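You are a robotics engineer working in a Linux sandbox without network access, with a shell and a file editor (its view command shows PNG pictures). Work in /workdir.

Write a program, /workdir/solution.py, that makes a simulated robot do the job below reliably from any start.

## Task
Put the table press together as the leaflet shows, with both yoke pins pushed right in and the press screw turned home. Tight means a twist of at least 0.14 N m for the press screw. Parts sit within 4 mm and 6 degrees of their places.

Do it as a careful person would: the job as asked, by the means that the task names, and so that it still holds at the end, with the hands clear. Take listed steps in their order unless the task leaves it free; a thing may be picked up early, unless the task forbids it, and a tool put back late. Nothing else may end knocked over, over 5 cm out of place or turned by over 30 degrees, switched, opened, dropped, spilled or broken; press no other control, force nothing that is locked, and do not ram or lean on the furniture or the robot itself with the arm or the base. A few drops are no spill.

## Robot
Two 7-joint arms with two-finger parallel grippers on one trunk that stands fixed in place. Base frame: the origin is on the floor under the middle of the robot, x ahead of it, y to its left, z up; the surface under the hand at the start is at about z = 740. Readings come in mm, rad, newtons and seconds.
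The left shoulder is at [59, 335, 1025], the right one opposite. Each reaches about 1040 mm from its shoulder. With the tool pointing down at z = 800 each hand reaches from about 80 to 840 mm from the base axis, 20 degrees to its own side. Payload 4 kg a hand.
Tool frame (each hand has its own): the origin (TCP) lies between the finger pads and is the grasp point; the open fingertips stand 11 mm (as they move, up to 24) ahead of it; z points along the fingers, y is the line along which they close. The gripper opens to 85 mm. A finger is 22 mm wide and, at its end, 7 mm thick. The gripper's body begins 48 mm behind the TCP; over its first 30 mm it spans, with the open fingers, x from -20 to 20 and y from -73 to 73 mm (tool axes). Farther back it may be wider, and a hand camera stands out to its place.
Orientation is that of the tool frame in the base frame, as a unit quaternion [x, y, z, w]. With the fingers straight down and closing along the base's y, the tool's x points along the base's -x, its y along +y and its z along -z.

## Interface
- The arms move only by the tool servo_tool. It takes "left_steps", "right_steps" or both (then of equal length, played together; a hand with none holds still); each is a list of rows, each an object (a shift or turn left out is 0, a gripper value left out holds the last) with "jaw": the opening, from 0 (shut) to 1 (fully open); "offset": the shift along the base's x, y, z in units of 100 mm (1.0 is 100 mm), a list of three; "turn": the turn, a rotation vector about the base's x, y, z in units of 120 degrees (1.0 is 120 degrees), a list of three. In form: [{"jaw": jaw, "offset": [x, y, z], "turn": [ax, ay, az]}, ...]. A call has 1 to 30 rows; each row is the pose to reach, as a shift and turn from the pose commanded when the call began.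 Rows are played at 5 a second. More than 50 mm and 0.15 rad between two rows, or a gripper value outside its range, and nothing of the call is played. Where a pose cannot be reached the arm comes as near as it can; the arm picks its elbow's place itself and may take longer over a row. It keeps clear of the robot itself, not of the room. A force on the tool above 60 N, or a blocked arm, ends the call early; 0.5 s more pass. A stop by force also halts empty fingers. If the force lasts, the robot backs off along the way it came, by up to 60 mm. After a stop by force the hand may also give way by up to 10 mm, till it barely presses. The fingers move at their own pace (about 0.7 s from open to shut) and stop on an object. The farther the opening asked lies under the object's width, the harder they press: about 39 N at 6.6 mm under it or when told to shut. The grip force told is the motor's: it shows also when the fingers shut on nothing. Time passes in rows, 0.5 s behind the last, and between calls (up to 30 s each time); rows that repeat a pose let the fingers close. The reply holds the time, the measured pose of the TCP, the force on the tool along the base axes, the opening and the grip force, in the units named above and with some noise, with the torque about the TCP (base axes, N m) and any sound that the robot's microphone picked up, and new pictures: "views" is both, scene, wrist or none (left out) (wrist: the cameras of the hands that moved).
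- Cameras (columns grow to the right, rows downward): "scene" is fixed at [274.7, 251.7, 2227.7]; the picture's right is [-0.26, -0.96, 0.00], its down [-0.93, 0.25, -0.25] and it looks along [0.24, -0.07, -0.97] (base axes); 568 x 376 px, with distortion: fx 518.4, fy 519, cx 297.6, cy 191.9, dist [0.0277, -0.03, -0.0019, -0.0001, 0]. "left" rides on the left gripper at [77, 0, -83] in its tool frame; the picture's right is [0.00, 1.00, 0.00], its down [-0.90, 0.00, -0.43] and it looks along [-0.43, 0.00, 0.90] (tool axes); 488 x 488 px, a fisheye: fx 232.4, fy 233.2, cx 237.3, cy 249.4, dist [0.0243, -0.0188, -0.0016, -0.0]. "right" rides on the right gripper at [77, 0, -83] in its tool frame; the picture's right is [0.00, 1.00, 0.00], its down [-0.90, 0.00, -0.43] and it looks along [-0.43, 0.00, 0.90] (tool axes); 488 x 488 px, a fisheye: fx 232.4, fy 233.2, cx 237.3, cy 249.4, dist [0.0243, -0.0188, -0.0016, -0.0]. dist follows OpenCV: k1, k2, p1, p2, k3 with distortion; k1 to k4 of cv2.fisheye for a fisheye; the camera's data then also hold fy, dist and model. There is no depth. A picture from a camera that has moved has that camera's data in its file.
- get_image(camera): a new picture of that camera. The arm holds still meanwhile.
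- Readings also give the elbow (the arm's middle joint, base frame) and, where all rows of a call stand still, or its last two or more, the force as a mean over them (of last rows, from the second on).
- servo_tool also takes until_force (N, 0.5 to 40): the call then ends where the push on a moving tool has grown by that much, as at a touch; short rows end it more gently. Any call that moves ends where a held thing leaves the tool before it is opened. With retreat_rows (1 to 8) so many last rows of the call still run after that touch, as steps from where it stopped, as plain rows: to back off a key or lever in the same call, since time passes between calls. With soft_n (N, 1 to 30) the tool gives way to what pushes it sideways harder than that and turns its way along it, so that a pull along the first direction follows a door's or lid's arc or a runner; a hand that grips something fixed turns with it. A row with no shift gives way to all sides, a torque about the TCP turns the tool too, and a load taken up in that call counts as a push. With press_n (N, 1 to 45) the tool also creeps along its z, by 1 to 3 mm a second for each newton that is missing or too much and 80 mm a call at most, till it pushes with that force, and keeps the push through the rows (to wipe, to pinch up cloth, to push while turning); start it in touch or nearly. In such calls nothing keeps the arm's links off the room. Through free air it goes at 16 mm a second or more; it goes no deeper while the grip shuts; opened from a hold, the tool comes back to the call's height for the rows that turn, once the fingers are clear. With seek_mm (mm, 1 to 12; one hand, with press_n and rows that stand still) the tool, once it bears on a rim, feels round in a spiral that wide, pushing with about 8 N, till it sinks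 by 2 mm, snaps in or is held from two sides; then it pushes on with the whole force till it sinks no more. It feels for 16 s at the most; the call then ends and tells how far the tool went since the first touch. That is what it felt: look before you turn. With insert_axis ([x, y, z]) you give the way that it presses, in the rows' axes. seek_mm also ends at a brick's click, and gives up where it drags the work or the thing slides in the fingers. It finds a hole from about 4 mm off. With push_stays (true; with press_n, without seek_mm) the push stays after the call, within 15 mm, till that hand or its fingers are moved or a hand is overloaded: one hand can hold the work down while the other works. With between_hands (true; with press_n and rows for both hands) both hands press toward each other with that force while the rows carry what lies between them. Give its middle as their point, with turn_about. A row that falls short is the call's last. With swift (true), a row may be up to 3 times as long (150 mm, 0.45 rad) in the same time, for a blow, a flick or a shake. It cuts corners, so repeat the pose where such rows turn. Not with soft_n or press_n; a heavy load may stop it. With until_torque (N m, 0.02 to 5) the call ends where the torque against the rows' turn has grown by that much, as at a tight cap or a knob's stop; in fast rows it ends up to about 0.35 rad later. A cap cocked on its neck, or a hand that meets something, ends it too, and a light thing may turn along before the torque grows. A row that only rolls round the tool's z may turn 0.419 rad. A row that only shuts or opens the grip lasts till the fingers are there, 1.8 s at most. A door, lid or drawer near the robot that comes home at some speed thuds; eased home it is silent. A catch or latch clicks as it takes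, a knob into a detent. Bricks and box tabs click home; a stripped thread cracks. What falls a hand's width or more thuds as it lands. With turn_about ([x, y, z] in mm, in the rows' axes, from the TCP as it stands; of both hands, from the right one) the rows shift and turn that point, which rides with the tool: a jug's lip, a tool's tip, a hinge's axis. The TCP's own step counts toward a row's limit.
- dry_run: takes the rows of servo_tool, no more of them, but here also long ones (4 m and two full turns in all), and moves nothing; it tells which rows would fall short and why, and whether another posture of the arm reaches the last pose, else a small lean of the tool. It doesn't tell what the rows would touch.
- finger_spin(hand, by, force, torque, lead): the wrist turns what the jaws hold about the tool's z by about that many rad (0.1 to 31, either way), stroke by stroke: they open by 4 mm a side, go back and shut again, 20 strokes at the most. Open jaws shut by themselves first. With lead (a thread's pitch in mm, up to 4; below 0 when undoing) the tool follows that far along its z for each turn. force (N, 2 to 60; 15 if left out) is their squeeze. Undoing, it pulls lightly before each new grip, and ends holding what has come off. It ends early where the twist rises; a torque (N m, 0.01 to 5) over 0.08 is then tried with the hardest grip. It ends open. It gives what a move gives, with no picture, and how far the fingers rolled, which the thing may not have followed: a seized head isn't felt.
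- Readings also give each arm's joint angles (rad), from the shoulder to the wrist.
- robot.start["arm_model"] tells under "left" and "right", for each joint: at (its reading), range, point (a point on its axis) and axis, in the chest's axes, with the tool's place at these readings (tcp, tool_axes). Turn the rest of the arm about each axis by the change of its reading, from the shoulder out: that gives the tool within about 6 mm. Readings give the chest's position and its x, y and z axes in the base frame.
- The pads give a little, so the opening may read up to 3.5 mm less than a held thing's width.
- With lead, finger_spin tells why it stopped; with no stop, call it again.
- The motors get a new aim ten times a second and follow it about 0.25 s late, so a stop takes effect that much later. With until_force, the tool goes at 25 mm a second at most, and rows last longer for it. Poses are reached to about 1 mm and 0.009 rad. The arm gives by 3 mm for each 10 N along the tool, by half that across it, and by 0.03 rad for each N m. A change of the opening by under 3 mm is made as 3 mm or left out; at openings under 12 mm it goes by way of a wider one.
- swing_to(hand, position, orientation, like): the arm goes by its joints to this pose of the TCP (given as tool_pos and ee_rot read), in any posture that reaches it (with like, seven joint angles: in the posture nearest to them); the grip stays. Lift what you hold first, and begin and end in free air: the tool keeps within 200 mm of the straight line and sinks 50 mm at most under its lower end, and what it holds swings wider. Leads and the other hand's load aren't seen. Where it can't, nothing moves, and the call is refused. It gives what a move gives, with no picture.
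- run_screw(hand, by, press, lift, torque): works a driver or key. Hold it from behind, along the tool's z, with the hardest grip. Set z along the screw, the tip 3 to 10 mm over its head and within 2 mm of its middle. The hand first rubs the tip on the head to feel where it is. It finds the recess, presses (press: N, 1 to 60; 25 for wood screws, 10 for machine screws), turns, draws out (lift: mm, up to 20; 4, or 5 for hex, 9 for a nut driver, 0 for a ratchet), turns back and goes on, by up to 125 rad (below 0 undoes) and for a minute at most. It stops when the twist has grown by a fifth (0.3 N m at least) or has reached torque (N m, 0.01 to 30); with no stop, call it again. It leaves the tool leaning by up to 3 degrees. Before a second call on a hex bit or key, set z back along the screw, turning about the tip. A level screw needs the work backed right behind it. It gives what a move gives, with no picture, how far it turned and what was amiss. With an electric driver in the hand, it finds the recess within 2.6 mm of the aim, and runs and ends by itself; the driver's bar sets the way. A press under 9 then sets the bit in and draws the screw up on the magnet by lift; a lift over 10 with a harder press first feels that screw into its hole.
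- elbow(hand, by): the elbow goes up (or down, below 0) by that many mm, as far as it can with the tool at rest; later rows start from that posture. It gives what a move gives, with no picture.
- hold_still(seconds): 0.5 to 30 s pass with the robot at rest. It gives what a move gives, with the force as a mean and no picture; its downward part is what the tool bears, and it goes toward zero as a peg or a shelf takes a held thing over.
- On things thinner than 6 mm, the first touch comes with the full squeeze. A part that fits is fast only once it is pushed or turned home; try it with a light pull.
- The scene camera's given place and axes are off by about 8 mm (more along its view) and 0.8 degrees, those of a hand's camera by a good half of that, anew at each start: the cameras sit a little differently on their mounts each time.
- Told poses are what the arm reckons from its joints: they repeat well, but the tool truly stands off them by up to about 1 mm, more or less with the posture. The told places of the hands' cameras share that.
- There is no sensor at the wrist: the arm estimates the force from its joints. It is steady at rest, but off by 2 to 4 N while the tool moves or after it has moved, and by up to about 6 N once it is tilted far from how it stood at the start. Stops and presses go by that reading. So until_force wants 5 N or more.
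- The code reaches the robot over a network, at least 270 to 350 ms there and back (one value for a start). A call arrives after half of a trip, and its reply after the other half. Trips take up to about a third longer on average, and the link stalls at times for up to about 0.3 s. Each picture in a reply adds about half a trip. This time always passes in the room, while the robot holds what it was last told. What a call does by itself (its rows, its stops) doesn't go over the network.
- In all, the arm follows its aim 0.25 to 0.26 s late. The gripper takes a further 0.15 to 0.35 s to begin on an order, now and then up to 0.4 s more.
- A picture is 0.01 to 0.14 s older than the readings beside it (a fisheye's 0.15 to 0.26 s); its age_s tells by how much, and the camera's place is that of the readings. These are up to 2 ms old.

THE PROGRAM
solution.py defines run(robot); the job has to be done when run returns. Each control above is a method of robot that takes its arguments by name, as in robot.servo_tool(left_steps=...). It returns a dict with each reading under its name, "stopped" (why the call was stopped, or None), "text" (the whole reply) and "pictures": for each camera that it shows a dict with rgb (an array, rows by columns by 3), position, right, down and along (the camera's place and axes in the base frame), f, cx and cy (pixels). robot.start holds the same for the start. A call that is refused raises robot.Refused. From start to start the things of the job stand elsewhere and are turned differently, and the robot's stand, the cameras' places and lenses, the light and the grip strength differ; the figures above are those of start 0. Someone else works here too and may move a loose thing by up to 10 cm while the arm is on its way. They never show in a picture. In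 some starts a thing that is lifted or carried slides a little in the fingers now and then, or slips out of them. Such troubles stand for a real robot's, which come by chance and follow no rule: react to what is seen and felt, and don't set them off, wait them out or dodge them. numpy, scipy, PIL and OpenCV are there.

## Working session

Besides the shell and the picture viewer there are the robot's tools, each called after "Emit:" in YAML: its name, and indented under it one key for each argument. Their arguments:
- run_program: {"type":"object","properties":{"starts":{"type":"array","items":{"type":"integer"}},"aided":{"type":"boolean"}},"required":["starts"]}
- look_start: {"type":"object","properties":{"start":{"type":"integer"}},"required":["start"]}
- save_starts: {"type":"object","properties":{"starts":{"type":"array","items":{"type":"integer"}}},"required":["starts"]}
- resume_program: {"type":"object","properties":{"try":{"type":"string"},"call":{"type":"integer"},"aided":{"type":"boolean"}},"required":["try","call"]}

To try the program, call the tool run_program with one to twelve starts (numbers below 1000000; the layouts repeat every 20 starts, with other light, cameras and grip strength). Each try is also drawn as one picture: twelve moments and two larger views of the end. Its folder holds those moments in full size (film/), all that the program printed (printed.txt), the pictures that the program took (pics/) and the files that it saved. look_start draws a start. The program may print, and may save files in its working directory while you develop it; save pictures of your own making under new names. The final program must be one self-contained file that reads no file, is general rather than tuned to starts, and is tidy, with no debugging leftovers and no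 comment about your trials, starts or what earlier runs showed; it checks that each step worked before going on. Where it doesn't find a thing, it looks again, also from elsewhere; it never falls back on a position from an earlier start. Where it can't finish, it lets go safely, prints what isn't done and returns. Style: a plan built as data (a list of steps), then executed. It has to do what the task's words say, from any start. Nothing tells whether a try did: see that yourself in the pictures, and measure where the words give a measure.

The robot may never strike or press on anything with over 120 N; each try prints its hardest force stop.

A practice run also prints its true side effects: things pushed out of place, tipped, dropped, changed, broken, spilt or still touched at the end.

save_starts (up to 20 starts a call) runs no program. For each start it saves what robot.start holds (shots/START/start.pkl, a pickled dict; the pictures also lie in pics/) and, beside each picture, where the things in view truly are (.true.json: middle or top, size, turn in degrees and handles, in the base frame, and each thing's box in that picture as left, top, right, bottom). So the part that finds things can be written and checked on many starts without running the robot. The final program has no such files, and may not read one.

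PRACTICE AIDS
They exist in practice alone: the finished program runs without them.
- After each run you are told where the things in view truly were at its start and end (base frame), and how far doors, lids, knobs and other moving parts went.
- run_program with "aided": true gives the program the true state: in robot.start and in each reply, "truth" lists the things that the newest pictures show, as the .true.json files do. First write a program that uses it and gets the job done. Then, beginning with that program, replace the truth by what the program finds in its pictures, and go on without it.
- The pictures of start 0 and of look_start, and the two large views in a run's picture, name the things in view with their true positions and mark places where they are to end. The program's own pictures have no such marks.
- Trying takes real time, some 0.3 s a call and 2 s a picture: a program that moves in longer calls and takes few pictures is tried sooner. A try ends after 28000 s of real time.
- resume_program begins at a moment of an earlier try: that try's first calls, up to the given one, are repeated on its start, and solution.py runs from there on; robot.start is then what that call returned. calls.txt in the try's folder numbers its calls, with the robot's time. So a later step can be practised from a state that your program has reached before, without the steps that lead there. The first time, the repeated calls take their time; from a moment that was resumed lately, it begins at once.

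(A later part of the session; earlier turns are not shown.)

```bash
cd /workdir && ls && wc -l src/* && cat dev/build.sh && cat src/80_fit.py
```

```text
__pycache__
bak
dev
pics
runs
shots
solution.py
src
start0
v
   119 src/10_geometry.py
    67 src/20_chain.py
    97 src/25_solids.py
   383 src/30_vision.py
   245 src/40_hand.py
    90 src/50_base.py
   442 src/60_parts.py
    95 src/65_stray.py
   216 src/70_bench.py
   234 src/75_jobs.py
   248 src/80_fit.py
    91 src/85_screw.py
    86 src/90_plan.py
  2413 total
#!/bin/bash
# build.sh [extra dev file | final]
cd /workdir; cat src/[0-9]*.py dev/devtools.py > dev/core.py
if [ "$1" = final ]; then cat src/[0-9]*.py | grep -v '# DEV$' > solution.py; else cat dev/core.py $1 > solution.py; fi
python3 -m py_compile solution.py


# ---------------------------------------------------------------- picking up and putting in

FEELING_STEP = 2.2              # mm a row
PROUD = 3.5                     # how far a part may stand out of its place under the fingertips


@dataclass
class Load:
    """A part in the fingers."""
    kind: Kind
    held: np.ndarray            # its pose in the tool frame
    width: float
    hold: Hold
    origin: Part                # as it was picked up


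def give_up_on(bench, part, reason, felt_for=True):
    """Forgets where a part was thought to be and looks for it afresh."""
    bench.forget(part)
    bench.phantoms += [part] if felt_for else []
    bench.look_around(part.middle, [part.kind])
    raise Failed(reason)


def drag_out(bench, part):
    """Lays the shut fingertips on a part that they cannot get around, and draws it into the open."""
    plan = Planner(bench).drag_for(part)
    if not plan:
        give_up_on(bench, part, f"no hand can get at the {part.kind.name}")
    hand, touch, way = plan
    trace("DRAG", part.kind.name, hand.name, where(touch), way)  # DEV
    bench.tried.append((hand, touch))
    bench.travel(bench.use(hand), backed_off(touch), 0)
    felt = hand.move(backed_off(touch, 0.3), touch, shift(z=-6) @ touch, step=FEELING_STEP, until_force=5)
    felt = felt and gap(hand.pose, touch)[0] < 8
    trace("  touch", felt, hand.at - touch[:3, 3])  # DEV
    if felt:
        hand.play(straight_path(hand.pose, shift(*way) @ hand.pose, 3), press_n=7)
    hand.move(backed_off(hand.pose), step=12)
    if not felt:
        give_up_on(bench, part, f"the {part.kind.name} is not felt where it was seen")
    bench.forget(part)
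    if not bench.examine(Part(part.kind, shift(*way) @ part.pose)):
        bench.leads.append(part.middle)


def pick_up(bench, job):
    hand, hold, part, kind = bench.use(job.hand), job.hold, job.part, job.part.kind
    TAG[0] = "pre " + kind.name  # DEV
    bench.travel(hand, backed_off(job.grip), hold.opening)
    if not job.workable(bench, hand.joints):
        hand.unwind(hand.pose, hand.points())
        bench.travel(hand, backed_off(job.grip))
    fit = refit([hand.look()], kind, part.pose, (3, 3, 0, 0, 0, 2), bench.solids(part) + part.fixture, pose(part.middle),
                reaches=(7, 4, 2.5, 1.5))
    note("pre", fit, part.pose)  # DEV
    if fit.share < 0.3:
        give_up_on(bench, part, f"the {kind.name} is not where it was", felt_for=False)
    origin = Part(kind, fit.pose @ job.take, part.fixture)
    tool = origin.pose @ hold.tool
    hand.move(backed_off(tool, 0.6), tool, step=12, until_force=10)
    trace("  at", (inverse(tool) @ hand.pose)[:3, 3], hand.force)  # DEV
    if gap(hand.pose, tool)[0] < 4:
        hand.set_opening(0)
    if abs(hand.opening - hold.width) > 3.5:
        width = hand.opening
        hand.set_opening(hold.opening)
        hand.move(backed_off(tool))
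        give_up_on(bench, part, f"the fingers missed the {kind.name}: they stood {width} mm apart")
    bench.forget(part)
    drift = inverse(hand.pose) @ tool
    hand.load = Load(kind, shift(drift[0, 3], 0, drift[2, 3]) @ inverse(hold.tool), hand.opening, hold, origin)
    lift_out(bench, hand, origin)


def lift_out(bench, hand, part):
    """Draws a part out from under the pan of the base, if it lies there, and up out of what holds it."""
    points = part.points - bench.base[:3, 3]
    under_pan = PAN_RADIUS + 6 - np.linalg.norm(points[points[:, 2] < PAN_UNDERSIDE, :2], axis=1).min(initial=np.inf)
    aside = max(0.0, under_pan) * unit(points.mean(0) * (1, 1, 0))
    steps = [4 * Z, aside + 5 * Z, aside + max(bench.sunk(part) + 8, 25) * Z]
    if hand.move(*(shift(*step) @ hand.pose for step in steps), step=6, until_force=25):
        let_go(hand)
        bench.leads.append(part.middle)
        raise Failed(f"the {part.kind.name} is stuck")


def look_at_load(hand, view, way, doubt):
    """Notes how a part sits in the fingers. The more doubt, the sooner it is taken to have slid or swivelled far."""
    load = hand.load
    pads, way = shift(z=fingertip(load.width) - 12), way @ view.tool[:3, :3]
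    # The foot of a stave is hard to make out, so it is heeded only in doubt.
    unheeded = [box(load.held, 15, 8, -102, -72)] if load.kind is STAVE and not doubt else []
    fits = []
    for slide, swivel in itertools.product((0, 4, 8), sorted(range(-20, 21, 5), key=abs)) if doubt else [(0, 0)]:
        axes = shift(*slide * (Z - way * way[2])) @ pads @ turn(Y, swivel)
        fit = refit([view], load.kind, axes @ inverse(pads) @ load.held, (2, 0.3, 1.5, 0.3, load.kind.swivel, 0.4),
                    unheeded, axes, carried=True, reaches=(7, 4, 2.5, 1.5))
        fits.append((fit.weight * (doubt if fits else 1), fit))
    fit = max(fits, key=lambda pair: pair[0])[1]
    note("held", fit, load.held)  # DEV
    if fit.share > 0.45:
        load.held = fit.pose


def look_at_base(bench, hand, view):
    """The base as this picture shows it, which takes out the arm's small errors in this posture."""
    solids = [solid for part in bench.fitted + [Part(hand.load.kind, hand.pose @ hand.load.held)] for solid in part.solids]
    screens = [solid.grown(2).moved(inverse(hand.base)) for solid in solids]
    fit = fit_outline([view], lambda eye: unhidden(eye, FLOOR_OUTLINE, screens), hand.base, (2, 2, 2, 0.5, 0.5, 0.5), bright_red)
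    note("base", fit, hand.base)  # DEV
    return fit.pose if fit.share > 0.4 and fit.count > 40 else hand.base


def spiral(pitch, count):
    """So many points of a honeycomb, from its middle outward."""
    points = [pitch * np.array([i + j / 2, j * 0.866]) for i, j in itertools.product(range(-6, 7), repeat=2)]
    return sorted(points, key=lambda p: (round(length(p), 1), heading(p)))[:count]


def feel_in(hand, seat, home, count):
    """Tries at the mouth, here and there, till the part goes in. Returns whether it did.

    A part that has slid in the fingers meets the rim early or late; depths count from where it was felt.
    """
    across, load = frame((0, 0, 0), X + Y, hand.base[:3, :3] @ seat.way)[:3, :3], hand.load

    def tool_at(offset, depth):
        return shift(*(across @ (*offset, depth - seat.depth))) @ home @ inverse(load.held)

    def depth_now():
        return seat.depth + (hand.at - tool_at((0, 0), seat.depth)[:3, 3]) @ across[:, 2]

    def on_to(depth):
        return shift(*(across[:, 2] * (depth - depth_now()))) @ hand.pose

    rim = 0.0
    hand.move(tool_at((0, 0), -seat.hover), step=25)
    for offset in spiral(seat.pitch, count):
        hand.move(tool_at(offset, min(rim - 4, -20)), step=25)
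        hand.move(tool_at(offset, rim + 8), step=FEELING_STEP, until_force=6)
        first = depth_now()  # DEV
        if depth_now() < rim + 5:
            rim = depth_now() - 1.5
            trace(f"  peck {offset} {first:.1f}")  # DEV
        else:
            hand.move(on_to(rim + seat.depth + 4), step=3, until_force=seat.push, soft_n=3)
            trace(f"  peck {offset} {first:.1f} then {depth_now():.1f}/{seat.depth:.1f}", hand.force, (inverse(home) @ hand.pose @ hand.load.held)[:3, 3])  # DEV
            if depth_now() > rim + seat.depth / 2 + 2:
                return True
        hand.move(on_to(min(rim - 4, -20)), step=8)
    hand.move(on_to(min(rim, 0) - seat.hover), step=10)
    load.held = shift(*(-rim * across[:, 2] @ hand.pose[:3, :3])) @ load.held
    return False


def let_go(hand):
    """Opens the fingers and draws them off. Returns the part where it was left."""
    load, hand.load = hand.load, None
    part = Part(load.kind, hand.pose @ load.held)
    hand.set_opening(load.hold.opening - 2)
    hand.move(backed_off(hand.pose), step=15)
    return part


def put_in(bench, job):
    hand, seat = job.hand, job.seat
    for count, doubt in ((7, 0.35 * (job.part.kind is PIN)), (19, 0.7), (19, 0.9)):
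        home = job.home
        TAG[0] = "held " + job.part.kind.name  # DEV
        bench.travel(hand, job.hover @ inverse(hand.load.held))
        view = hand.look()
        trace('  hover', hand.force, hand.reply[hand.name + '_grasp_force'], hand.opening, hand.joints)  # DEV
        look_at_load(hand, view, hand.base[:3, :3] @ seat.way, doubt)
        if job.part.kind is STAVE:
            home[:2, 3] = apply(look_at_base(bench, hand, view), seat.home[:3, 3] * (1, 1, 0))[:2]
        if feel_in(hand, seat, home, count):
            return
    raise Failed(f"the {job.part.kind.name} does not go into its place")


def put_down(bench, hand, goal):
    """Sets a load down, on the table or in what held it before, and notes how it lies."""
    seat = Seat(inverse(hand.base) @ goal.pose, [HERE], -Z, bench.sunk(goal), push=8.0)
    bench.travel(hand, seat.out(hand.base, seat.depth + seat.hover) @ goal.pose @ inverse(hand.load.held))
    if seat.depth < 15 or not feel_in(hand, seat, goal.pose, 19):
        hand.move(shift(z=-5) @ goal.pose @ inverse(hand.load.held), step=FEELING_STEP, until_force=6)
    trace("  down", (inverse(goal.pose) @ hand.pose @ hand.load.held)[:3, 3], hand.force)  # DEV
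    part = let_go(hand)
    if not bench.examine(part):
        bench.leads.append(part.middle)


def press(hand, button, way):
    """Pushes with the shut fingertips where a part should be. Returns how far it stands out; below -4 if it is not there."""
    axes = hand.eased(pose(button - fingertip(0) * hand.pose[:3, 2], hand.pose[:3, :3]))[:3, :3]
    corners = lattice((-11, 11), (-7, 7), (fingertip(0),))[:, :3] @ axes.T
    touch = pose(button - corners[corners @ way > (corners @ way).max() - 1.5].mean(0), axes)
    ready = shift(*(-25 * way)) @ touch
    hand.move(backed_off(ready, 0.5), opening=0, rest=1)
    if not hand.move(ready, step=5, until_force=12):
        hand.move(shift(*(5 * way)) @ touch, step=3, rest=2, until_force=40)
    proud = (touch[:3, 3] - hand.at) @ way
    trace(f"  press {proud:.1f}", hand.force)  # DEV
    hand.ease_off()
    hand.move(ready, backed_off(ready, 0.5), step=15)
    return proud


def press_home(bench, job):
    """Pushes a part right in, and feels that it is there and no longer stands out."""
    hand, seat = job.hand, job.seat
    for button in seat.buttons:
        proud = press(hand, apply(hand.base, button), hand.base[:3, :3] @ seat.way)
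        if abs(proud) > PROUD:
            bench.leads.append(apply(job.home, job.part.kind.middle))
            raise Failed(f"the {job.part.kind.name} is felt {proud:.1f} mm off its place")


def fit_part(bench, kind, seats):
    """Brings one part of this kind into one of these seats, by way of the table if no single grip will do."""
    seats = [seat for seat in seats if seat not in bench.filled]
    for _ in range(5):
        bench.search(kind)
        job = Planner(bench).next_job(kind, seats)
        if not job:
            drag_out(bench, bench.of_kind(kind)[0])
            continue
        bench.tried += [(job.hand, job.grip), (job.hand, job.home @ job.hold.tool)]
        pick_up(bench, job)
        if job.seat not in seats:
            put_down(bench, job.hand, Part(kind, job.home))
            continue
        try:
            put_in(bench, job)
        except Slipped as slip:
            if not job.lined_up():
                raise
            print(f"{slip}: feeling whether it fell into its place")
            trace("SLIP AT SEAT", kind.name, where(job.hand.pose))  # DEV
        let_go(job.hand)
        press_home(bench, job)
        bench.fitted.append(Part(kind, job.home))
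        bench.filled.add(job.seat)
        return
    raise Failed(f"the {kind.name} does not come to lie so that it can be put in")
```

```bash
cd /workdir && cat src/75_jobs.py
```

```text
# ---------------------------------------------------------------- choosing a grip

SPARE_TABLE = ((-90.0, 230.0), (-480.0, 480.0))     # about the base
SHUT = Hold(HERE, 0.0, 0.0, play=0.0)


@dataclass(eq=False)
class Seat:
    """Where a part is to go, in the frame of the press base."""
    home: np.ndarray
    turns: list                 # the turns of the part that suit as well
    way: np.ndarray             # the direction in which it goes in
    depth: float = 0.0          # from the mouth to home
    hover: float = 35.0         # how far before the mouth it is brought
    pitch: float = 1.5          # between the places that are tried at the mouth
    push: float = 10.0          # N
    buttons: tuple = ()         # where a fingertip meets the part once it is right in

    def out(self, base, distance):
        """The shift that draws a part so far out of home."""
        return shift(*(base[:3, :3] @ self.way * -distance))


@dataclass
class Job:
    part: Part
    seat: Seat
    hand: Hand
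    hold: Hold
    take: np.ndarray            # the part's turn for picking it up, among its like ones
    put: np.ndarray             # and for putting it in
    cost: float

    @property
    def grip(self):
        return self.part.pose @ self.take @ self.hold.tool

    @property
    def home(self):
        return self.hand.base @ self.seat.home @ self.put

    @property
    def hover(self):
        return self.seat.out(self.hand.base, self.seat.depth + self.seat.hover) @ self.home

    def lined_up(self):
        """Whether the load has come in line with its seat."""
        away = apply(self.hand.pose @ self.hand.load.held, self.part.kind.middle) - apply(self.home, self.part.kind.middle)
        return length(np.cross(away, self.hand.base[:3, :3] @ self.seat.way)) < 20

    def workable(self, bench, joints):
        """Whether the arm can carry the part to its seat from these joint angles over the part."""
        points = np.vstack([hand_points(round(self.hold.width)), apply(inverse(self.hold.tool), self.part.kind.points)])
        return self.hand.route(shift(z=50) @ self.grip, joints, self.hover @ self.hold.tool,
                               bench.solids(self.part) + [TABLE_TOP], points, TRAVEL_STEP) is not None


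def backed_off(tool, share=1.0):
    """The pose from which open fingers come to a grip, and to which they leave it."""
    return tool @ shift(z=-50 * share)


def crest(solid, share):
    """The top of a solid over a point of its axis."""
    point = apply(solid.pose, share * solid.half[2] * Z)
    return point + 500 * (1 - solid.entry(point + 500 * Z, point[None])[0]) * Z


def effort(hand, hold, tools, solids, neighbours):
    """How awkward it is for an open hand to pass through these poses; infinite if it cannot.

    It keeps clear of the solids all the way. In the first pose, open or shut, it may come close to the neighbours.
    """
    if any(hand.chain.strain(tool) > 0 for tool in tools):
        return np.inf
    points, room = hand_points(round(hold.opening)), 10.0
    for tool in tools:
        room = clearance(apply(tool, points), solids, room)
        if room < 2.5:
            return np.inf
    if clearance(apply(tools[0], points), neighbours, 2.0) < 0.7 or \
            clearance(apply(tools[0], hand_points(round(hold.width))), neighbours, 2.0) < 0.5:
        return np.inf
    lean = angle_between(tools[0][:3, 2], -Z)
    return hand.awkwardness(tools[0]) + 0.3 * lean + 0.004 * lean ** 2 + 60 / (room - 1.5)


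class Planner:
    """Works out which hand can take a part where, and by what hold, while the table stays as it is."""

    def __init__(self, bench):
        self.bench = bench
        self.around, self.take, self.put = map(functools.cache, (self.surroundings, self.best_take, self.best_put))

    def surroundings(self, part):
        """What stands as high as a part or higher, and all that is around it."""
        solids = self.bench.solids(without=part)
        return [solid for solid in solids if solid.bounds[1, 2] >= part.middle[2]], solids + part.fixture + [TABLE_TOP]

    def staleness(self, hand, tool):
        """What has been tried before, and has not worked, is less likely to."""
        return 40 * sum(other is hand and np.less(gap(tool, tried), 15).all() for other, tried in self.bench.tried)

    def best_take(self, part, hand, hold):
        options, (tall, neighbours) = [(np.inf, 0)], self.around(part)
        for k, like in enumerate(part.kind.alike):
            tool = part.pose @ like @ hold.tool
            if angle_between(tool[:3, 2], -Z) < 56:
                tools = [tool, backed_off(tool, 0.4), backed_off(tool)]
                options.append((effort(hand, hold, tools, part.solids + tall, neighbours) + self.staleness(hand, tool), k))
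        return min(options)

    def best_put(self, seat, hand, hold):
        options, solids = [(np.inf, 0)], self.bench.solids()
        for k, like in enumerate(seat.turns):
            tool = hand.base @ seat.home @ like @ hold.tool
            if angle_between(tool[:3, 2], -Z) < (95 if seat.depth else 72):
                tools = [tool, backed_off(tool), *(seat.out(hand.base, d) @ tool for d in (seat.depth, seat.depth + seat.hover))]
                options.append((effort(hand, hold, tools, solids, [TABLE_TOP]) + self.staleness(hand, tool), k))
        return min(options)

    def choose(self, parts, seats, usable_holds):
        """Shares out the seats among the parts, each with a hand and a hold, and tells which to do first."""
        ways = [way for way in itertools.product(self.bench.hands, usable_holds)
                if any(self.take(part, *way)[0] < np.inf for part in parts)]
        if not ways or not seats:
            return None
        takes = np.array([[self.take(part, *way) for way in ways] for part in parts])
        puts = np.array([[self.put(seat, *way) for way in ways] for seat in seats])
        takes[..., 0] += [[hold.cost + 0.02 * length((part.middle - hand.chain.shoulder)[:2]) for hand, hold in ways]
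                          for part in parts]

        def urgency(choice):
            hand, hold = ways[choice[2]]
            return hold.cost >= 100, hand is self.bench.busy, parts[choice[0]].middle[0]

        while True:
            costs = takes[:, None, :, 0] + puts[None, :, :, 0]
            pairs = zip(*linear_sum_assignment(costs.min(-1).clip(None, 1e5)))
            choices = [(i, j, costs[i, j].argmin()) for i, j in pairs if costs[i, j].min() < np.inf]
            if not choices:
                return None
            i, j, k = max(choices, key=urgency)
            take, put = parts[i].kind.alike[int(takes[i, k, 1])], seats[j].turns[int(puts[j, k, 1])]
            job = Job(parts[i], seats[j], *ways[k], take, put, costs[i, j, k])
            joints = job.hand.posture(job.grip)
            if joints is None:
                takes[i, k, 0] = np.inf
            elif job.hand.posture(job.home @ job.hold.tool) is None or not job.workable(self.bench, joints):
                puts[j, k, 0] = np.inf
            else:
                return job

    def resting_places(self, part, rests):
        """For each free spot of the table, the roomy and near ones first, the ways in which a part may lie there."""
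        kind, base = part.kind, self.bench.base
        lyings = [rest @ shift(*-kind.middle) for rest in rests]
        lyings = [shift(z=TABLE - apply(lying, kind.points)[:, 2].min()) @ lying for lying in lyings]
        grid = level_grid(*(np.array(SPARE_TABLE) + base[:2, 3:]), TABLE + 5, 10.0)
        room = np.min([solid.distance(grid.reshape(-1, 3)) for solid in self.bench.solids(part)], 0).reshape(grid.shape[:2])
        room -= max(np.linalg.norm(apply(lying, kind.points)[:, :2], axis=1).max() for lying in lyings)
        way = np.linalg.norm(grid - base[:3, 3], axis=-1) + np.linalg.norm(grid - part.middle, axis=-1)
        for score, spot, _ in peaks([(0, np.where(room > 12, room.clip(None, 60) - 0.07 * way, -np.inf))], grid, 14, 100):
            if score > -np.inf:
                yield [Seat(inverse(base) @ shift(*spot[:2]) @ spin @ lying, kind.alike, -Z)
                       for spin in spins(45) for lying in lyings]

    def detours(self, part, seats, stops):
        """Jobs that set a part down so that it can go on to one of these seats, with so many stops on the table."""
        kind = part.kind
        for places in self.resting_places(part, kind.rests[:1] if stops == 1 else kind.rests[1:3]):
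            while job := self.choose([part], places, kind.holds + kind.rough_holds):
                places.remove(job.seat)
                lying = Part(kind, job.home)
                onward = self.choose([lying], seats, kind.holds) if stops == 1 else next(self.detours(lying, seats, 1), None)
                if onward:
                    yield replace(job, cost=job.cost + onward.cost)

    def job_for(self, parts, seats):
        """A job that brings one of these parts to a seat, or a step nearer; None if there is none."""
        job = self.choose(parts, seats, parts[0].kind.holds)
        for (stops, choice), part in itertools.product(((1, 8), (2, 2)), parts):
            if job is None and len(part.kind.rests) >= stops:
                job = min(itertools.islice(self.detours(part, seats, stops), choice), key=lambda way: way.cost, default=None)
        return job

    def next_job(self, kind, seats):
        """Parts that lie about come before those that still stand in their fixtures. None if no part can be taken."""
        for in_fixture in (False, True):
            parts = [part for part in self.bench.of_kind(kind) if bool(part.fixture) == in_fixture]
            if job := parts and self.job_for(parts, seats):
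                trace("JOB" if job.seat in seats else "DETOUR", kind.name, job.hand.name, "cost", round(job.cost), round(job.hold.cost), "w", job.hold.width, "take", where(job.grip), "put", where(job.home @ job.hold.tool))  # DEV
                return job
        return None

    def ways_out(self, part):
        """Level shifts that draw a part away from what stands by it, the best first."""
        brink = box(self.bench.base @ shift(x=-1150), 1000, 2000, BELOW_FLOOR, 0)
        solids = [solid for solid in self.bench.solids(part) if solid.distance(part.points).min() < 80] + [brink]

        def room(way):
            return np.min([solid.distance(part.points + way) for solid in solids], axis=0)

        least, ways = min(0.0, room(0).min()) - 1.5, []
        for spin in spins(10):
            for way in np.outer(range(5, 65, 5), spin[:3, 0]):
                if room(way).min() < least:
                    break
                finger_room = np.min([room(way + height * Z) for height in (0, 20, 40, 60)], axis=0).clip(None, 35).mean()
                # Round parts follow the finger best along their length.
                ways.append((finger_room + 4 * abs(spin[:3, 0] @ part.pose[:3, 2]), way))
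        return [way for _, way in sorted(ways, key=lambda pair: -pair[0]) if length(way) > 18]

    def drag_for(self, part):
        """A hand, its pose with the shut fingertips on a part, and the shift that frees the part; None if there is none."""
        beside = self.around(part)
        spots = [crest(solid, share) for solid in part.solids for share in (0, -0.5, 0.5)]
        spots = [spot for spot in spots if spot[2] > max(other[2] for other in spots) - 3]
        leans = [(0, 0), *(angle * spin[:2, 0] for spin in spins(60) for angle in (15, 30))]
        touches = []
        for hand, spot, yaw, lean, aside in itertools.product(self.bench.hands, spots, range(0, 360, 15), leans, (0, -4, 4)):
            tool = tool_pose(spot, yaw, lean) @ shift(0, aside, -fingertip(0))
            cost = effort(hand, SHUT, [tool, backed_off(tool)], *beside) + 2 * abs(aside) + self.staleness(hand, tool)
            if cost < np.inf:
                touches.append((cost, hand, tool))
        touches.sort(key=lambda touch: touch[0])
        for way, (_, hand, tool) in itertools.product(self.ways_out(part), touches[:80]):
            end = shift(*way) @ tool
            if effort(hand, SHUT, [end, backed_off(end), shift(*way / 2) @ tool], *beside) < np.inf and \
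                    hand.posture(tool) is not None:
                return hand, tool, way
        return None
```

```bash
cd /workdir && cat src/40_hand.py src/70_bench.py
```

```text
# ---------------------------------------------------------------- a hand

FULL_OPENING = 85.0
CAMERA_IN_TOOL = np.array([77.0, 0.0, -83.0])
ROW_TURN = 8.0
MAX_ROWS = 30
TRAVEL_STEP, CARRY_STEP, TRAVEL_MARGIN = 36.0, 22.0, 20.0
SWING_FLOOR = TABLE + 320.0     # over all that stands on the table, with room for a swing to sink


def straight_path(start, goal, step):
    """Poses from start to goal, no more than a row apart."""
    distance, angle = gap(start, goal)
    count = max(1, int(np.ceil(max(distance / step, angle / ROW_TURN))))
    swing = rotvec(goal[:3, :3] @ start[:3, :3].T)
    return [pose(start[:3, 3] + (goal[:3, 3] - start[:3, 3]) * share, rotation(swing * share) @ start[:3, :3])
            for share in np.arange(1, count + 1) / count]


def turning_path(start, goal, windings, step):
    """Like straight_path, but the yaw takes so many extra full turns on the way."""
    (yaw, lean), (goal_yaw, goal_lean) = yaw_and_lean(start), yaw_and_lean(goal)
    spin = wrap(goal_yaw - yaw) + 360 * windings
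    tilt = length(goal_lean - lean)
    angle = np.hypot(spin, tilt) + abs(spin) * 0.1 * (max(length(lean), length(goal_lean)) > 15)
    count = max(1, int(np.ceil(max(gap(start, goal)[0] / step, angle / (ROW_TURN - 0.8)))))
    return [tool_pose(start[:3, 3] + (goal[:3, 3] - start[:3, 3]) * share, yaw + spin * share,
                      lean + (goal_lean - lean) * share) for share in np.arange(1, count + 1) / count]


def raised(p, height):
    return shift(z=max(0.0, height - p[2, 3])) @ p


class Hand:
    """One arm with its gripper and camera."""

    def __init__(self, robot, name):
        self.robot, self.name = robot, name
        self.side = 1 if name == "left" else -1
        self.chain = Chain(robot.start, name)
        self.mount = Mount()
        self.rest = tool_pose((480, self.side * 520, 1150), self.side * 60)
        self.base = None        # the press base, as this arm and its camera reckon
        self.load = None        # what it holds
        self.read(robot.start)

    def read(self, reply):
        def reading(key):
            return np.array(reply[f"{self.name}_{key}"], float)
        self.pose = pose(reading("tool_pos"), Rotation.from_quat(reading("ee_rot")).as_matrix())
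        self.force, self.moment = reading("ft_force"), reading("moment")
        self.opening, self.joints = float(reading("grip_width")), reading("joint angles")
        self.reply = reply
        if self.load and self.opening < self.load.width - 5:
            raise Slipped(f"the {self.load.kind.name} slipped out of the {self.name} hand")
        return reply["stopped"]

    @property
    def at(self):
        return self.pose[:3, 3]

    def call(self, control, **arguments):
        return self.read(getattr(self.robot, control)(hand=self.name, **arguments))

    def play(self, poses, opening=None, **options):
        """Plays poses as rows. Returns why the arm stopped early, or None."""
        while poses:
            count = next((i for i, p in enumerate(poses[:MAX_ROWS]) if gap(self.pose, p)[1] > 170), MAX_ROWS)
            rows = [{"offset": ((p[:3, 3] - self.at) / 100).tolist(),
                     "turn": (rotvec(p[:3, :3] @ self.pose[:3, :3].T) / np.radians(120)).tolist()}
                    for p in poses[:count]]
            if opening is not None:
                rows[0]["jaw"] = float(np.clip(opening / FULL_OPENING, 0, 1))
            stopped = self.read(self.robot.servo_tool(**{f"{self.name}_steps": rows}, **options))
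            reached, poses = poses[:count][-1], poses[count:]
            if stopped:
                return stopped
            if poses:
                if gap(self.pose, reached)[0] > 15 or gap(self.pose, reached)[1] > 6:
                    return "fell short"
                poses = straight_path(self.pose, poses[0], 45) + poses[1:]
        return None

    def move(self, *goals, step=TRAVEL_STEP, opening=None, rest=0, **options):
        """Goes straight through the goals, step mm a row. Returns why the arm stopped early, or None."""
        path, last = [], self.pose
        for goal in goals:
            path += straight_path(last, goal, step)
            last = goal
        stopped = self.play(path + [last] * rest, opening, **options)
        if not stopped and gap(self.pose, last)[0] > 15:
            if "until_force" not in options or length(self.force) < 15:
                raise Failed(f"the {self.name} arm cannot follow to {last[:3, 3].round()}")
            stopped = "held back"
        return stopped

    def ease_off(self):
        """Rows count from the last aim, and that lies beyond the hand for as long as it presses on something."""
        for _ in range(4):
            if length(self.force) > 15:
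                self.play(straight_path(self.pose, shift(*15 * unit(self.force)) @ self.pose, 8))

    def set_opening(self, opening):
        self.play([self.pose] * 2, opening)
        self.play([self.pose])

    def points(self, opening=None):
        """The outside of the hand and its load, in the tool frame."""
        own = hand_points(round(self.opening if opening is None else opening))
        return np.vstack([own, apply(self.load.held, self.load.kind.points)]) if self.load else own

    def hurdle(self, line, solids, points, step):
        """The line of poses, raised just so far that these points of the tool pass over the solids."""
        floor = min(line[0][2, 3], line[-1][2, 3])
        ceiling = max(solid.bounds[1, 2] for solid in solids) + np.linalg.norm(points, axis=1).max()

        def at_height(p, height):
            return self.eased(shift(z=height - p[2, 3]) @ p)

        def lowest(p):
            heights = np.arange(floor, ceiling, 12.0)[::-1]
            return next((h + 12 for h in heights if clearance(apply(at_height(p, h), points), solids) < TRAVEL_MARGIN), floor)

        needed = np.array([lowest(p) for p in line])
        needed[[0, -1]] = np.maximum(needed[[0, -1]], (line[0][2, 3], line[-1][2, 3]))
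        index = np.arange(len(line))
        needed = (needed - 0.8 * step * (np.abs(index - index[:, None]) - 1).clip(0)).max(1)
        needed = np.minimum(np.maximum.accumulate(needed), np.maximum.accumulate(needed[::-1])[::-1])
        corners = [line[0], *(at_height(p, height) for p, height in zip(line, needed)), line[-1]]
        return [p for a, b in zip(corners, corners[1:]) for p in straight_path(a, b, 1.35 * step)]

    def route(self, start, joints, goal, solids, points, step):
        """A low path clear of these solids that the arm can follow from these joint angles; None if there is none."""
        spin = wrap(yaw_and_lean(goal)[0] - yaw_and_lean(start)[0])
        options = []
        for windings in (0, -1, 1):
            if abs(joints[6] - self.side * 0.85 * np.radians(spin + 360 * windings)) < 4.2:
                path = self.hurdle([start] + turning_path(start, goal, windings, step), solids, points, step)
                track = self.chain.follow(joints, path)
                if track is not None and abs(self.chain.swivel(track[-1])) < 80 and \
                        self.chain.room(track) > min(0.06, self.chain.room(joints) - 0.02):
                    options.append((min(self.chain.room(track[-1]), 0.3) - 0.001 * len(path), windings, path))
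        return max(options)[2] if options else None

    def posture(self, goal):
        """Joint angles for a pose, with the elbow up and a little outward; None if out of reach."""
        seed = np.array([-0.2, 0.5, -0.6, 1.5, 0.3, 1.2, 0.0])
        tool = self.chain.forward(seed)[0]
        tracks = [self.chain.follow(seed, turning_path(tool, goal, windings, 60.0)) for windings in (0, -1, 1)]
        ends = [track[-1] for track in tracks if track is not None]
        joints = min(ends, key=lambda end: abs(end[6]), default=None)
        if joints is None:
            return None
        for _ in range(40):
            error = self.side * self.chain.swivel(joints) + 12 + 9 * joints[6]
            if abs(error) < 3:
                break
            tool, points, axes = self.chain.forward(joints)
            idle = np.linalg.svd(np.vstack([np.cross(axes, tool[:3, 3] - points).T / 300, axes.T]))[2][-1]
            trials = [joints + sign * 0.08 * idle for sign in (1, -1)]
            trial = min(trials, key=lambda q: abs(self.side * self.chain.swivel(q) + 12 + 9 * q[6]))
            track = self.chain.follow(trial, [goal])
            if track is None:
                break
            joints = track[-1]
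        return joints if self.chain.room(joints) > 0.05 else None

    def swing(self, goal):
        """Goes to a pose high in free air, into the usual posture."""
        joints = self.posture(goal)
        if joints is None:
            raise Failed(f"the {self.name} arm cannot reach {goal[:3, 3].round()}")
        self.call("swing_to", position=goal[:3, 3].tolist(), like=joints.tolist(),
                  orientation=Rotation.from_matrix(goal[:3, :3]).as_quat().tolist())

    def unwind(self, goal, points):
        """Swings, high up and near the shoulder, into a posture from which the goal is easy to reach."""
        height = SWING_FLOOR + np.linalg.norm(points[points[:, 2] > -40], axis=1).max()

        def drawn_in(p):
            away = length((p[:3, 3] - self.chain.shoulder)[:2])
            return self.eased(shift(*((480 - away) * self.outward(p[:3, 3]))) @ raised(p, height))

        trace("   SWING", self.name, round(height), where(self.pose), "to", where(goal))  # DEV
        self.move(self.eased(raised(self.pose, height - 60)), drawn_in(self.pose))
        self.swing(drawn_in(goal))

    def travel(self, goal, solids, opening=None):
        """Goes to a pose without touching these solids."""
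        points = self.points() if opening is None else np.vstack([self.points(), self.points(opening)])
        step = CARRY_STEP if self.load else TRAVEL_STEP
        for attempt in range(3):
            self.ease_off()
            if gap(self.pose, goal)[0] < 1 and gap(self.pose, goal)[1] < 1 and opening is None:
                return
            path = self.route(self.pose, self.joints, goal, solids, points, step) if attempt != 1 else None
            if not path:
                self.unwind(goal, points)
                path = self.route(self.pose, self.joints, goal, solids, points, step)
            stopped = self.play(path, opening) if path else "no way"
            distance, angle = gap(self.pose, goal)
            if distance < 5 and angle < 3:
                return
            trace("   SHORT", self.name, round(distance), round(angle), stopped, where(goal), self.joints)  # DEV
            if stopped and "force" in stopped:
                break
        raise Failed(f"the {self.name} hand did not get to {goal[:3, 3].round()}")

    def look(self):
        """A picture of this hand's camera, taken at rest."""
        self.play([self.pose], views="wrist")
        return View(self.reply["pictures"][self.name], self.pose, self.opening, self.mount)

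    def outward(self, point):
        """The level direction from the shoulder to a point."""
        return unit((np.asarray(point) - self.chain.shoulder)[:2])

    def eased(self, tool):
        """The pose, leant outward or inward about the TCP as far as the arm's reach needs."""
        if self.chain.strain(tool) == 0:
            return tool
        way = np.cross([*self.outward(tool[:3, 3]), 0], Z)
        for angle in sorted(range(-40, 70, 2), key=abs):
            leant = pose(tool[:3, 3], turn(way, angle)[:3, :3] @ tool[:3, :3])
            if self.chain.strain(leant) == 0:
                return leant
        return tool

    def awkwardness(self, tool):
        """By how many degrees a pose's yaw comes too near the ends of the last joint."""
        turned = self.side * (yaw_and_lean(tool)[0] - heading(self.outward(tool[:3, 3])))
        return max(0.0, abs(wrap(turned - 165)) - 130)

    def viewpoint(self, target, yaw, distance, lean=(0.0, 0.0), off_axis=15.0):
        """A pose from which the camera sees the target, leaning as far as the arm's reach needs."""
        sight = turn(Y, -off_axis)[:3, 2]
        for extra in sorted(range(-40, 68, 4), key=abs):
            tool = tool_pose((0, 0, 0), yaw, np.asarray(lean) + extra * self.outward(target))
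            tool = shift(*(target - apply(tool, CAMERA_IN_TOOL + distance * sight))) @ tool
            if self.chain.strain(tool) == 0:
                break
        return tool


# ---------------------------------------------------------------- the bench

COUNTS = {STAVE: 12, YOKE: 1, HOOP: 1, PLATE: 1, PIN: 2, BLOCK: 1, SCREW: 1}
TABLE_AROUND_BASE = ((-185.0, 400.0), (-570.0, 590.0))
OFF_TABLE = [box(shift(*middle), 1000, 1000, BELOW_FLOOR - 1, BELOW_FLOOR) for middle in ((-1185, 0), (0, -1600), (0, 1600))]
LOW_THINGS = box(flat(600, 100, TABLE), 2000, 2000, 0, PLATE_HEIGHT)
UNSEEN = box(flat(600, 100, TABLE), 2000, 2000, 0, YOKE_STAND_TOP - TABLE)
LEAFLET = [box(shift(500, 300), 190, 330, BELOW_FLOOR, 90), box(shift(500, 300), 100, 330, BELOW_FLOOR, 200)]
TOURS = [[(-40, 230, 90), (220, 170, 90), (220, 440, 90), (-40, 440, 90)],
         [(60, 460, 150), (280, 330, 150), (250, 60, 150), (40, 200, 150), (-80, 100, 30)]]
CLOSE_LOOKS = [(0, 190, 0), (0, 200, 25), (90, 180, 0), (180, 190, 0), (135, 230, 0), (45, 230, 0)]    # yaw, distance, tilt


class Bench:
    """The two hands and what is known of the table."""

    def __init__(self, robot):
        self.robot = robot
        self.hands = self.left, self.right = Hand(robot, "left"), Hand(robot, "right")
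        self.base, self.press = None, []
        self.loose, self.fitted, self.fixtures = [], [], []
        self.filled = set()
        self.leads = []         # places near which a missing part may lie
        self.phantoms = []      # what looked like parts, but could not be felt
        self.tried = []         # each hand with the poses in which it has taken or put a part
        self.busy, self.yoke_seen = self.right, False

    def solids(self, without=None):
        """All that is known to stand on the table."""
        parts = [part for part in self.loose + self.fitted if part is not without]
        return self.press + self.fixtures + [solid for part in parts for solid in part.solids + part.fixture]

    def hurdles(self):
        """What the hands keep clear of. Until the tall yoke is found, it may stand anywhere."""
        return self.solids() + ([] if self.yoke_seen else [UNSEEN])

    def sunk(self, part):
        """How deep a part sits in what holds it."""
        tops = [solid.bounds[1, 2] for solid in self.solids(part) + part.fixture if solid.distance(part.points).min() < 0]
        return max(0.0, max(tops, default=TABLE) - part.points[:, 2].min())

    def travel(self, hand, goal, opening=None):
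        """A part is carried low; an empty hand keeps above things that may have been moved."""
        hand.travel(goal, self.hurdles() + [TABLE_TOP if hand.load else LOW_THINGS], opening)

    def park(self, hand):
        if gap(hand.pose, hand.rest)[0] > 10:
            self.travel(hand, hand.rest)

    def use(self, hand):
        """Makes room for this hand."""
        self.park(self.right if hand is self.left else self.left)
        self.busy = hand
        return hand

    def nearer(self, point):
        return min(self.hands, key=lambda hand: length((point - hand.chain.shoulder)[:2]))

    def views(self, hand, stations):
        """Pictures from those of these poses that the hand can take."""
        pictures = []
        for station in stations:
            while clearance(apply(station, hand.points()), self.hurdles()) < TRAVEL_MARGIN:
                station = hand.eased(shift(z=15) @ station)
            if hand.posture(station) is not None:
                self.travel(self.use(hand), station)
                pictures.append(hand.look())
        return pictures

    def of_kind(self, kind):
        return [part for part in self.loose if part.kind is kind]

    def missing(self, kind):
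        return COUNTS[kind] - sum(part.kind is kind for part in self.loose + self.fitted)

    def forget(self, part):
        self.loose.remove(part)
        self.fixtures += part.fixture

    def is_phantom(self, kind, place):
        return any(part.kind is kind and kind.distance(part.pose, place) < 5 for part in self.phantoms)

    def has_room_for(self, part):
        """Whether a part can be where it seems to be, given all else that is known."""
        others = [other for other in self.loose + self.fitted if {part.kind, other.kind} != {SCREW, BLOCK}]
        solids = self.press + [solid for other in others for solid in other.solids]
        if not part.fixture:
            solids += self.fixtures + [solid for other in others for solid in other.fixture]
        return clearance((part.points + part.middle) / 2, solids) > 0

    def on_table(self, area):
        table = np.array(TABLE_AROUND_BASE) + self.base[:2, 3:]
        return np.clip(area, table[:, :1], table[:, 1:])

    def take_stock(self, views, area, kinds):
        """Notes anew which parts stand in an area of the table as they were laid out."""
        area = self.on_table(area)
        self.loose = [part for part in self.loose if part.kind not in kinds or
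                      not ((area[:, 0] < part.middle[:2]) & (part.middle[:2] < area[:, 1])).all()]
        for kind in kinds:
            if views and self.missing(kind) > 0:
                for part in kind.find(views, area):
                    if self.missing(kind) > 0 and self.has_room_for(part) and not self.is_phantom(kind, part.pose):
                        self.loose.append(part)
                        trace("  found", kind.name, part.pose[:3, 3].round(), part.pose[:3, 2])  # DEV

    def stray_fits(self, kind, views, area, guesses=()):
        lookalikes = [solid for part in self.loose + self.fitted if part.kind.cue is kind.cue for solid in part.solids]
        lookalikes += [solid.moved(self.base) for solid in OFF_TABLE]
        fits = find_strays(kind, views, self.on_table(area), self.solids(), lookalikes, guesses) if views else []
        return [fit for fit in fits if not self.is_phantom(kind, fit.pose)]

    def examine(self, suspect):
        """Notes a part that lies anyhow, if pictures from close by bear it out."""
        size = np.linalg.norm(suspect.points - suspect.middle, axis=1).max()
        TAG[0] = "examine " + suspect.kind.name  # DEV
        views = self.views_of(suspect.middle, 170 + size)
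        for fit in self.stray_fits(suspect.kind, views, around(suspect.middle, size + 50), [suspect.pose])[:1]:
            if fit.crisp > 0.38 and fit.count > 55:
                self.loose.append(Part(suspect.kind, fit.pose))
                trace("  stray found", suspect.kind.name, self.loose[-1].middle.round(), fit.pose[:3, 2])  # DEV
                return True
        return False

    def seek_strays(self, kind, views, area):
        """Examines what may be a missing part in these pictures."""
        examined = []
        for fit in self.stray_fits(kind, views, area) if self.missing(kind) > 0 else []:
            suspect = Part(kind, fit.pose)
            if self.missing(kind) > 0 and fit.crisp > 0.2 and len(examined) < 3 and \
                    all(length(suspect.middle - other.middle) > 45 for other in examined):
                examined.append(suspect)
                self.examine(suspect)

    def views_of(self, point, distance):
        """Pictures of one place from four sides."""
        hand = self.nearer(point)
        ahead = heading(hand.outward(point))
        return self.views(hand, [hand.viewpoint(point, ahead + hand.side * yaw, distance, off_axis=18)
                                 for yaw in (45, 125, 205, 285)])

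    def tour(self, hand, stations):
        """Pictures of this hand's side of the table, and the area that they cover."""
        x, y = self.base[:2, 3]
        views = self.views(hand, [hand.viewpoint(np.array([x + dx, y + hand.side * dy, TABLE]), hand.side * yaw, 400,
                                                 off_axis=20) for dx, dy, yaw in stations])
        return views, (WORK_AREA[0], sorted((y - hand.side * 70, y + hand.side * 900)))

    def look_around(self, point, kinds):
        """Takes stock near one place. The last of these kinds is the one that is wanted."""
        views, area = self.views_of(point, 270), around(point, 170)
        self.take_stock(views, area, kinds)
        self.seek_strays(kinds[-1], views, area)

    def search(self, kind):
        """Follows up the leads to a missing part. If none of its kind is known then, looks over the whole table."""
        while self.leads and self.missing(kind) > 0:
            point = np.array([*self.on_table(around(self.leads[0], 0))[:, 0], TABLE])
            TAG[0] = "lead " + kind.name  # DEV
            self.seek_strays(kind, self.views_of(point, 300), around(point, 200))
            self.leads.pop(0)
        self.leads = []
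        for stations, hand in itertools.product(TOURS, self.hands):
            if not self.of_kind(kind):
                TAG[0] = "tour " + kind.name  # DEV
                views, area = self.tour(hand, stations)
                self.take_stock(views, area, [kind])
                self.seek_strays(kind, views, area)
        if not self.of_kind(kind):
            self.leads, self.phantoms = [part.middle for part in self.phantoms if part.kind is kind], []
            raise Failed(f"no {kind.name} is to be seen")


def around(point, reach):
    return point[:2, None] + [-reach, reach]


def find_base(bench):
    """Finds the press base, and by it the true places of both hand cameras."""
    for hand in bench.hands:
        hand.swing(hand.rest)
    near = None
    for hand in bench.hands:
        bench.use(hand)
        for x, y in ((480, 150), (650, 150), (480, -100), (480, 400)):
            if near is None:
                views = bench.views(hand, [hand.viewpoint(np.array([x, y, FLOOR_TOP]), 0, 340, off_axis=20)])
                near = spot_base(views) if views else None
        if near is None:
            raise Failed("the press base is nowhere to be seen")
        bench.base = pose(near)
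        # Pictures from well aside tell the camera's roll from the base's turn.
        views, base = bench.tour(hand, TOURS[0][:2])[0], None
        for k, (yaw, distance, tilt) in enumerate(CLOSE_LOOKS):
            station = hand.viewpoint(near, hand.side * yaw, distance, tilt * turn(Z, hand.side * yaw)[:2, 0])
            hand.travel(station, [TABLE_TOP] if k else [UNSEEN])
            views.append(hand.look())
            base = calibrate(views, near) if k >= 3 else None
            if base is not None:
                break
        if base is None:
            raise Failed(f"the {hand.name} camera does not make out the slots of the base")
        balance_white(views, base)
        hand.base = bench.base = base
        near = base[:3, 3]
    bench.press = [solid.moved(bench.base) for solid in BASE_SOLIDS + LEAFLET]


def survey(bench):
    for hand in (bench.right, bench.left):
        bench.take_stock(*bench.tour(hand, TOURS[0]), list(COUNTS))
        bench.yoke_seen = bool(bench.of_kind(YOKE))
    bench.search(YOKE)
    bench.yoke_seen = True
```

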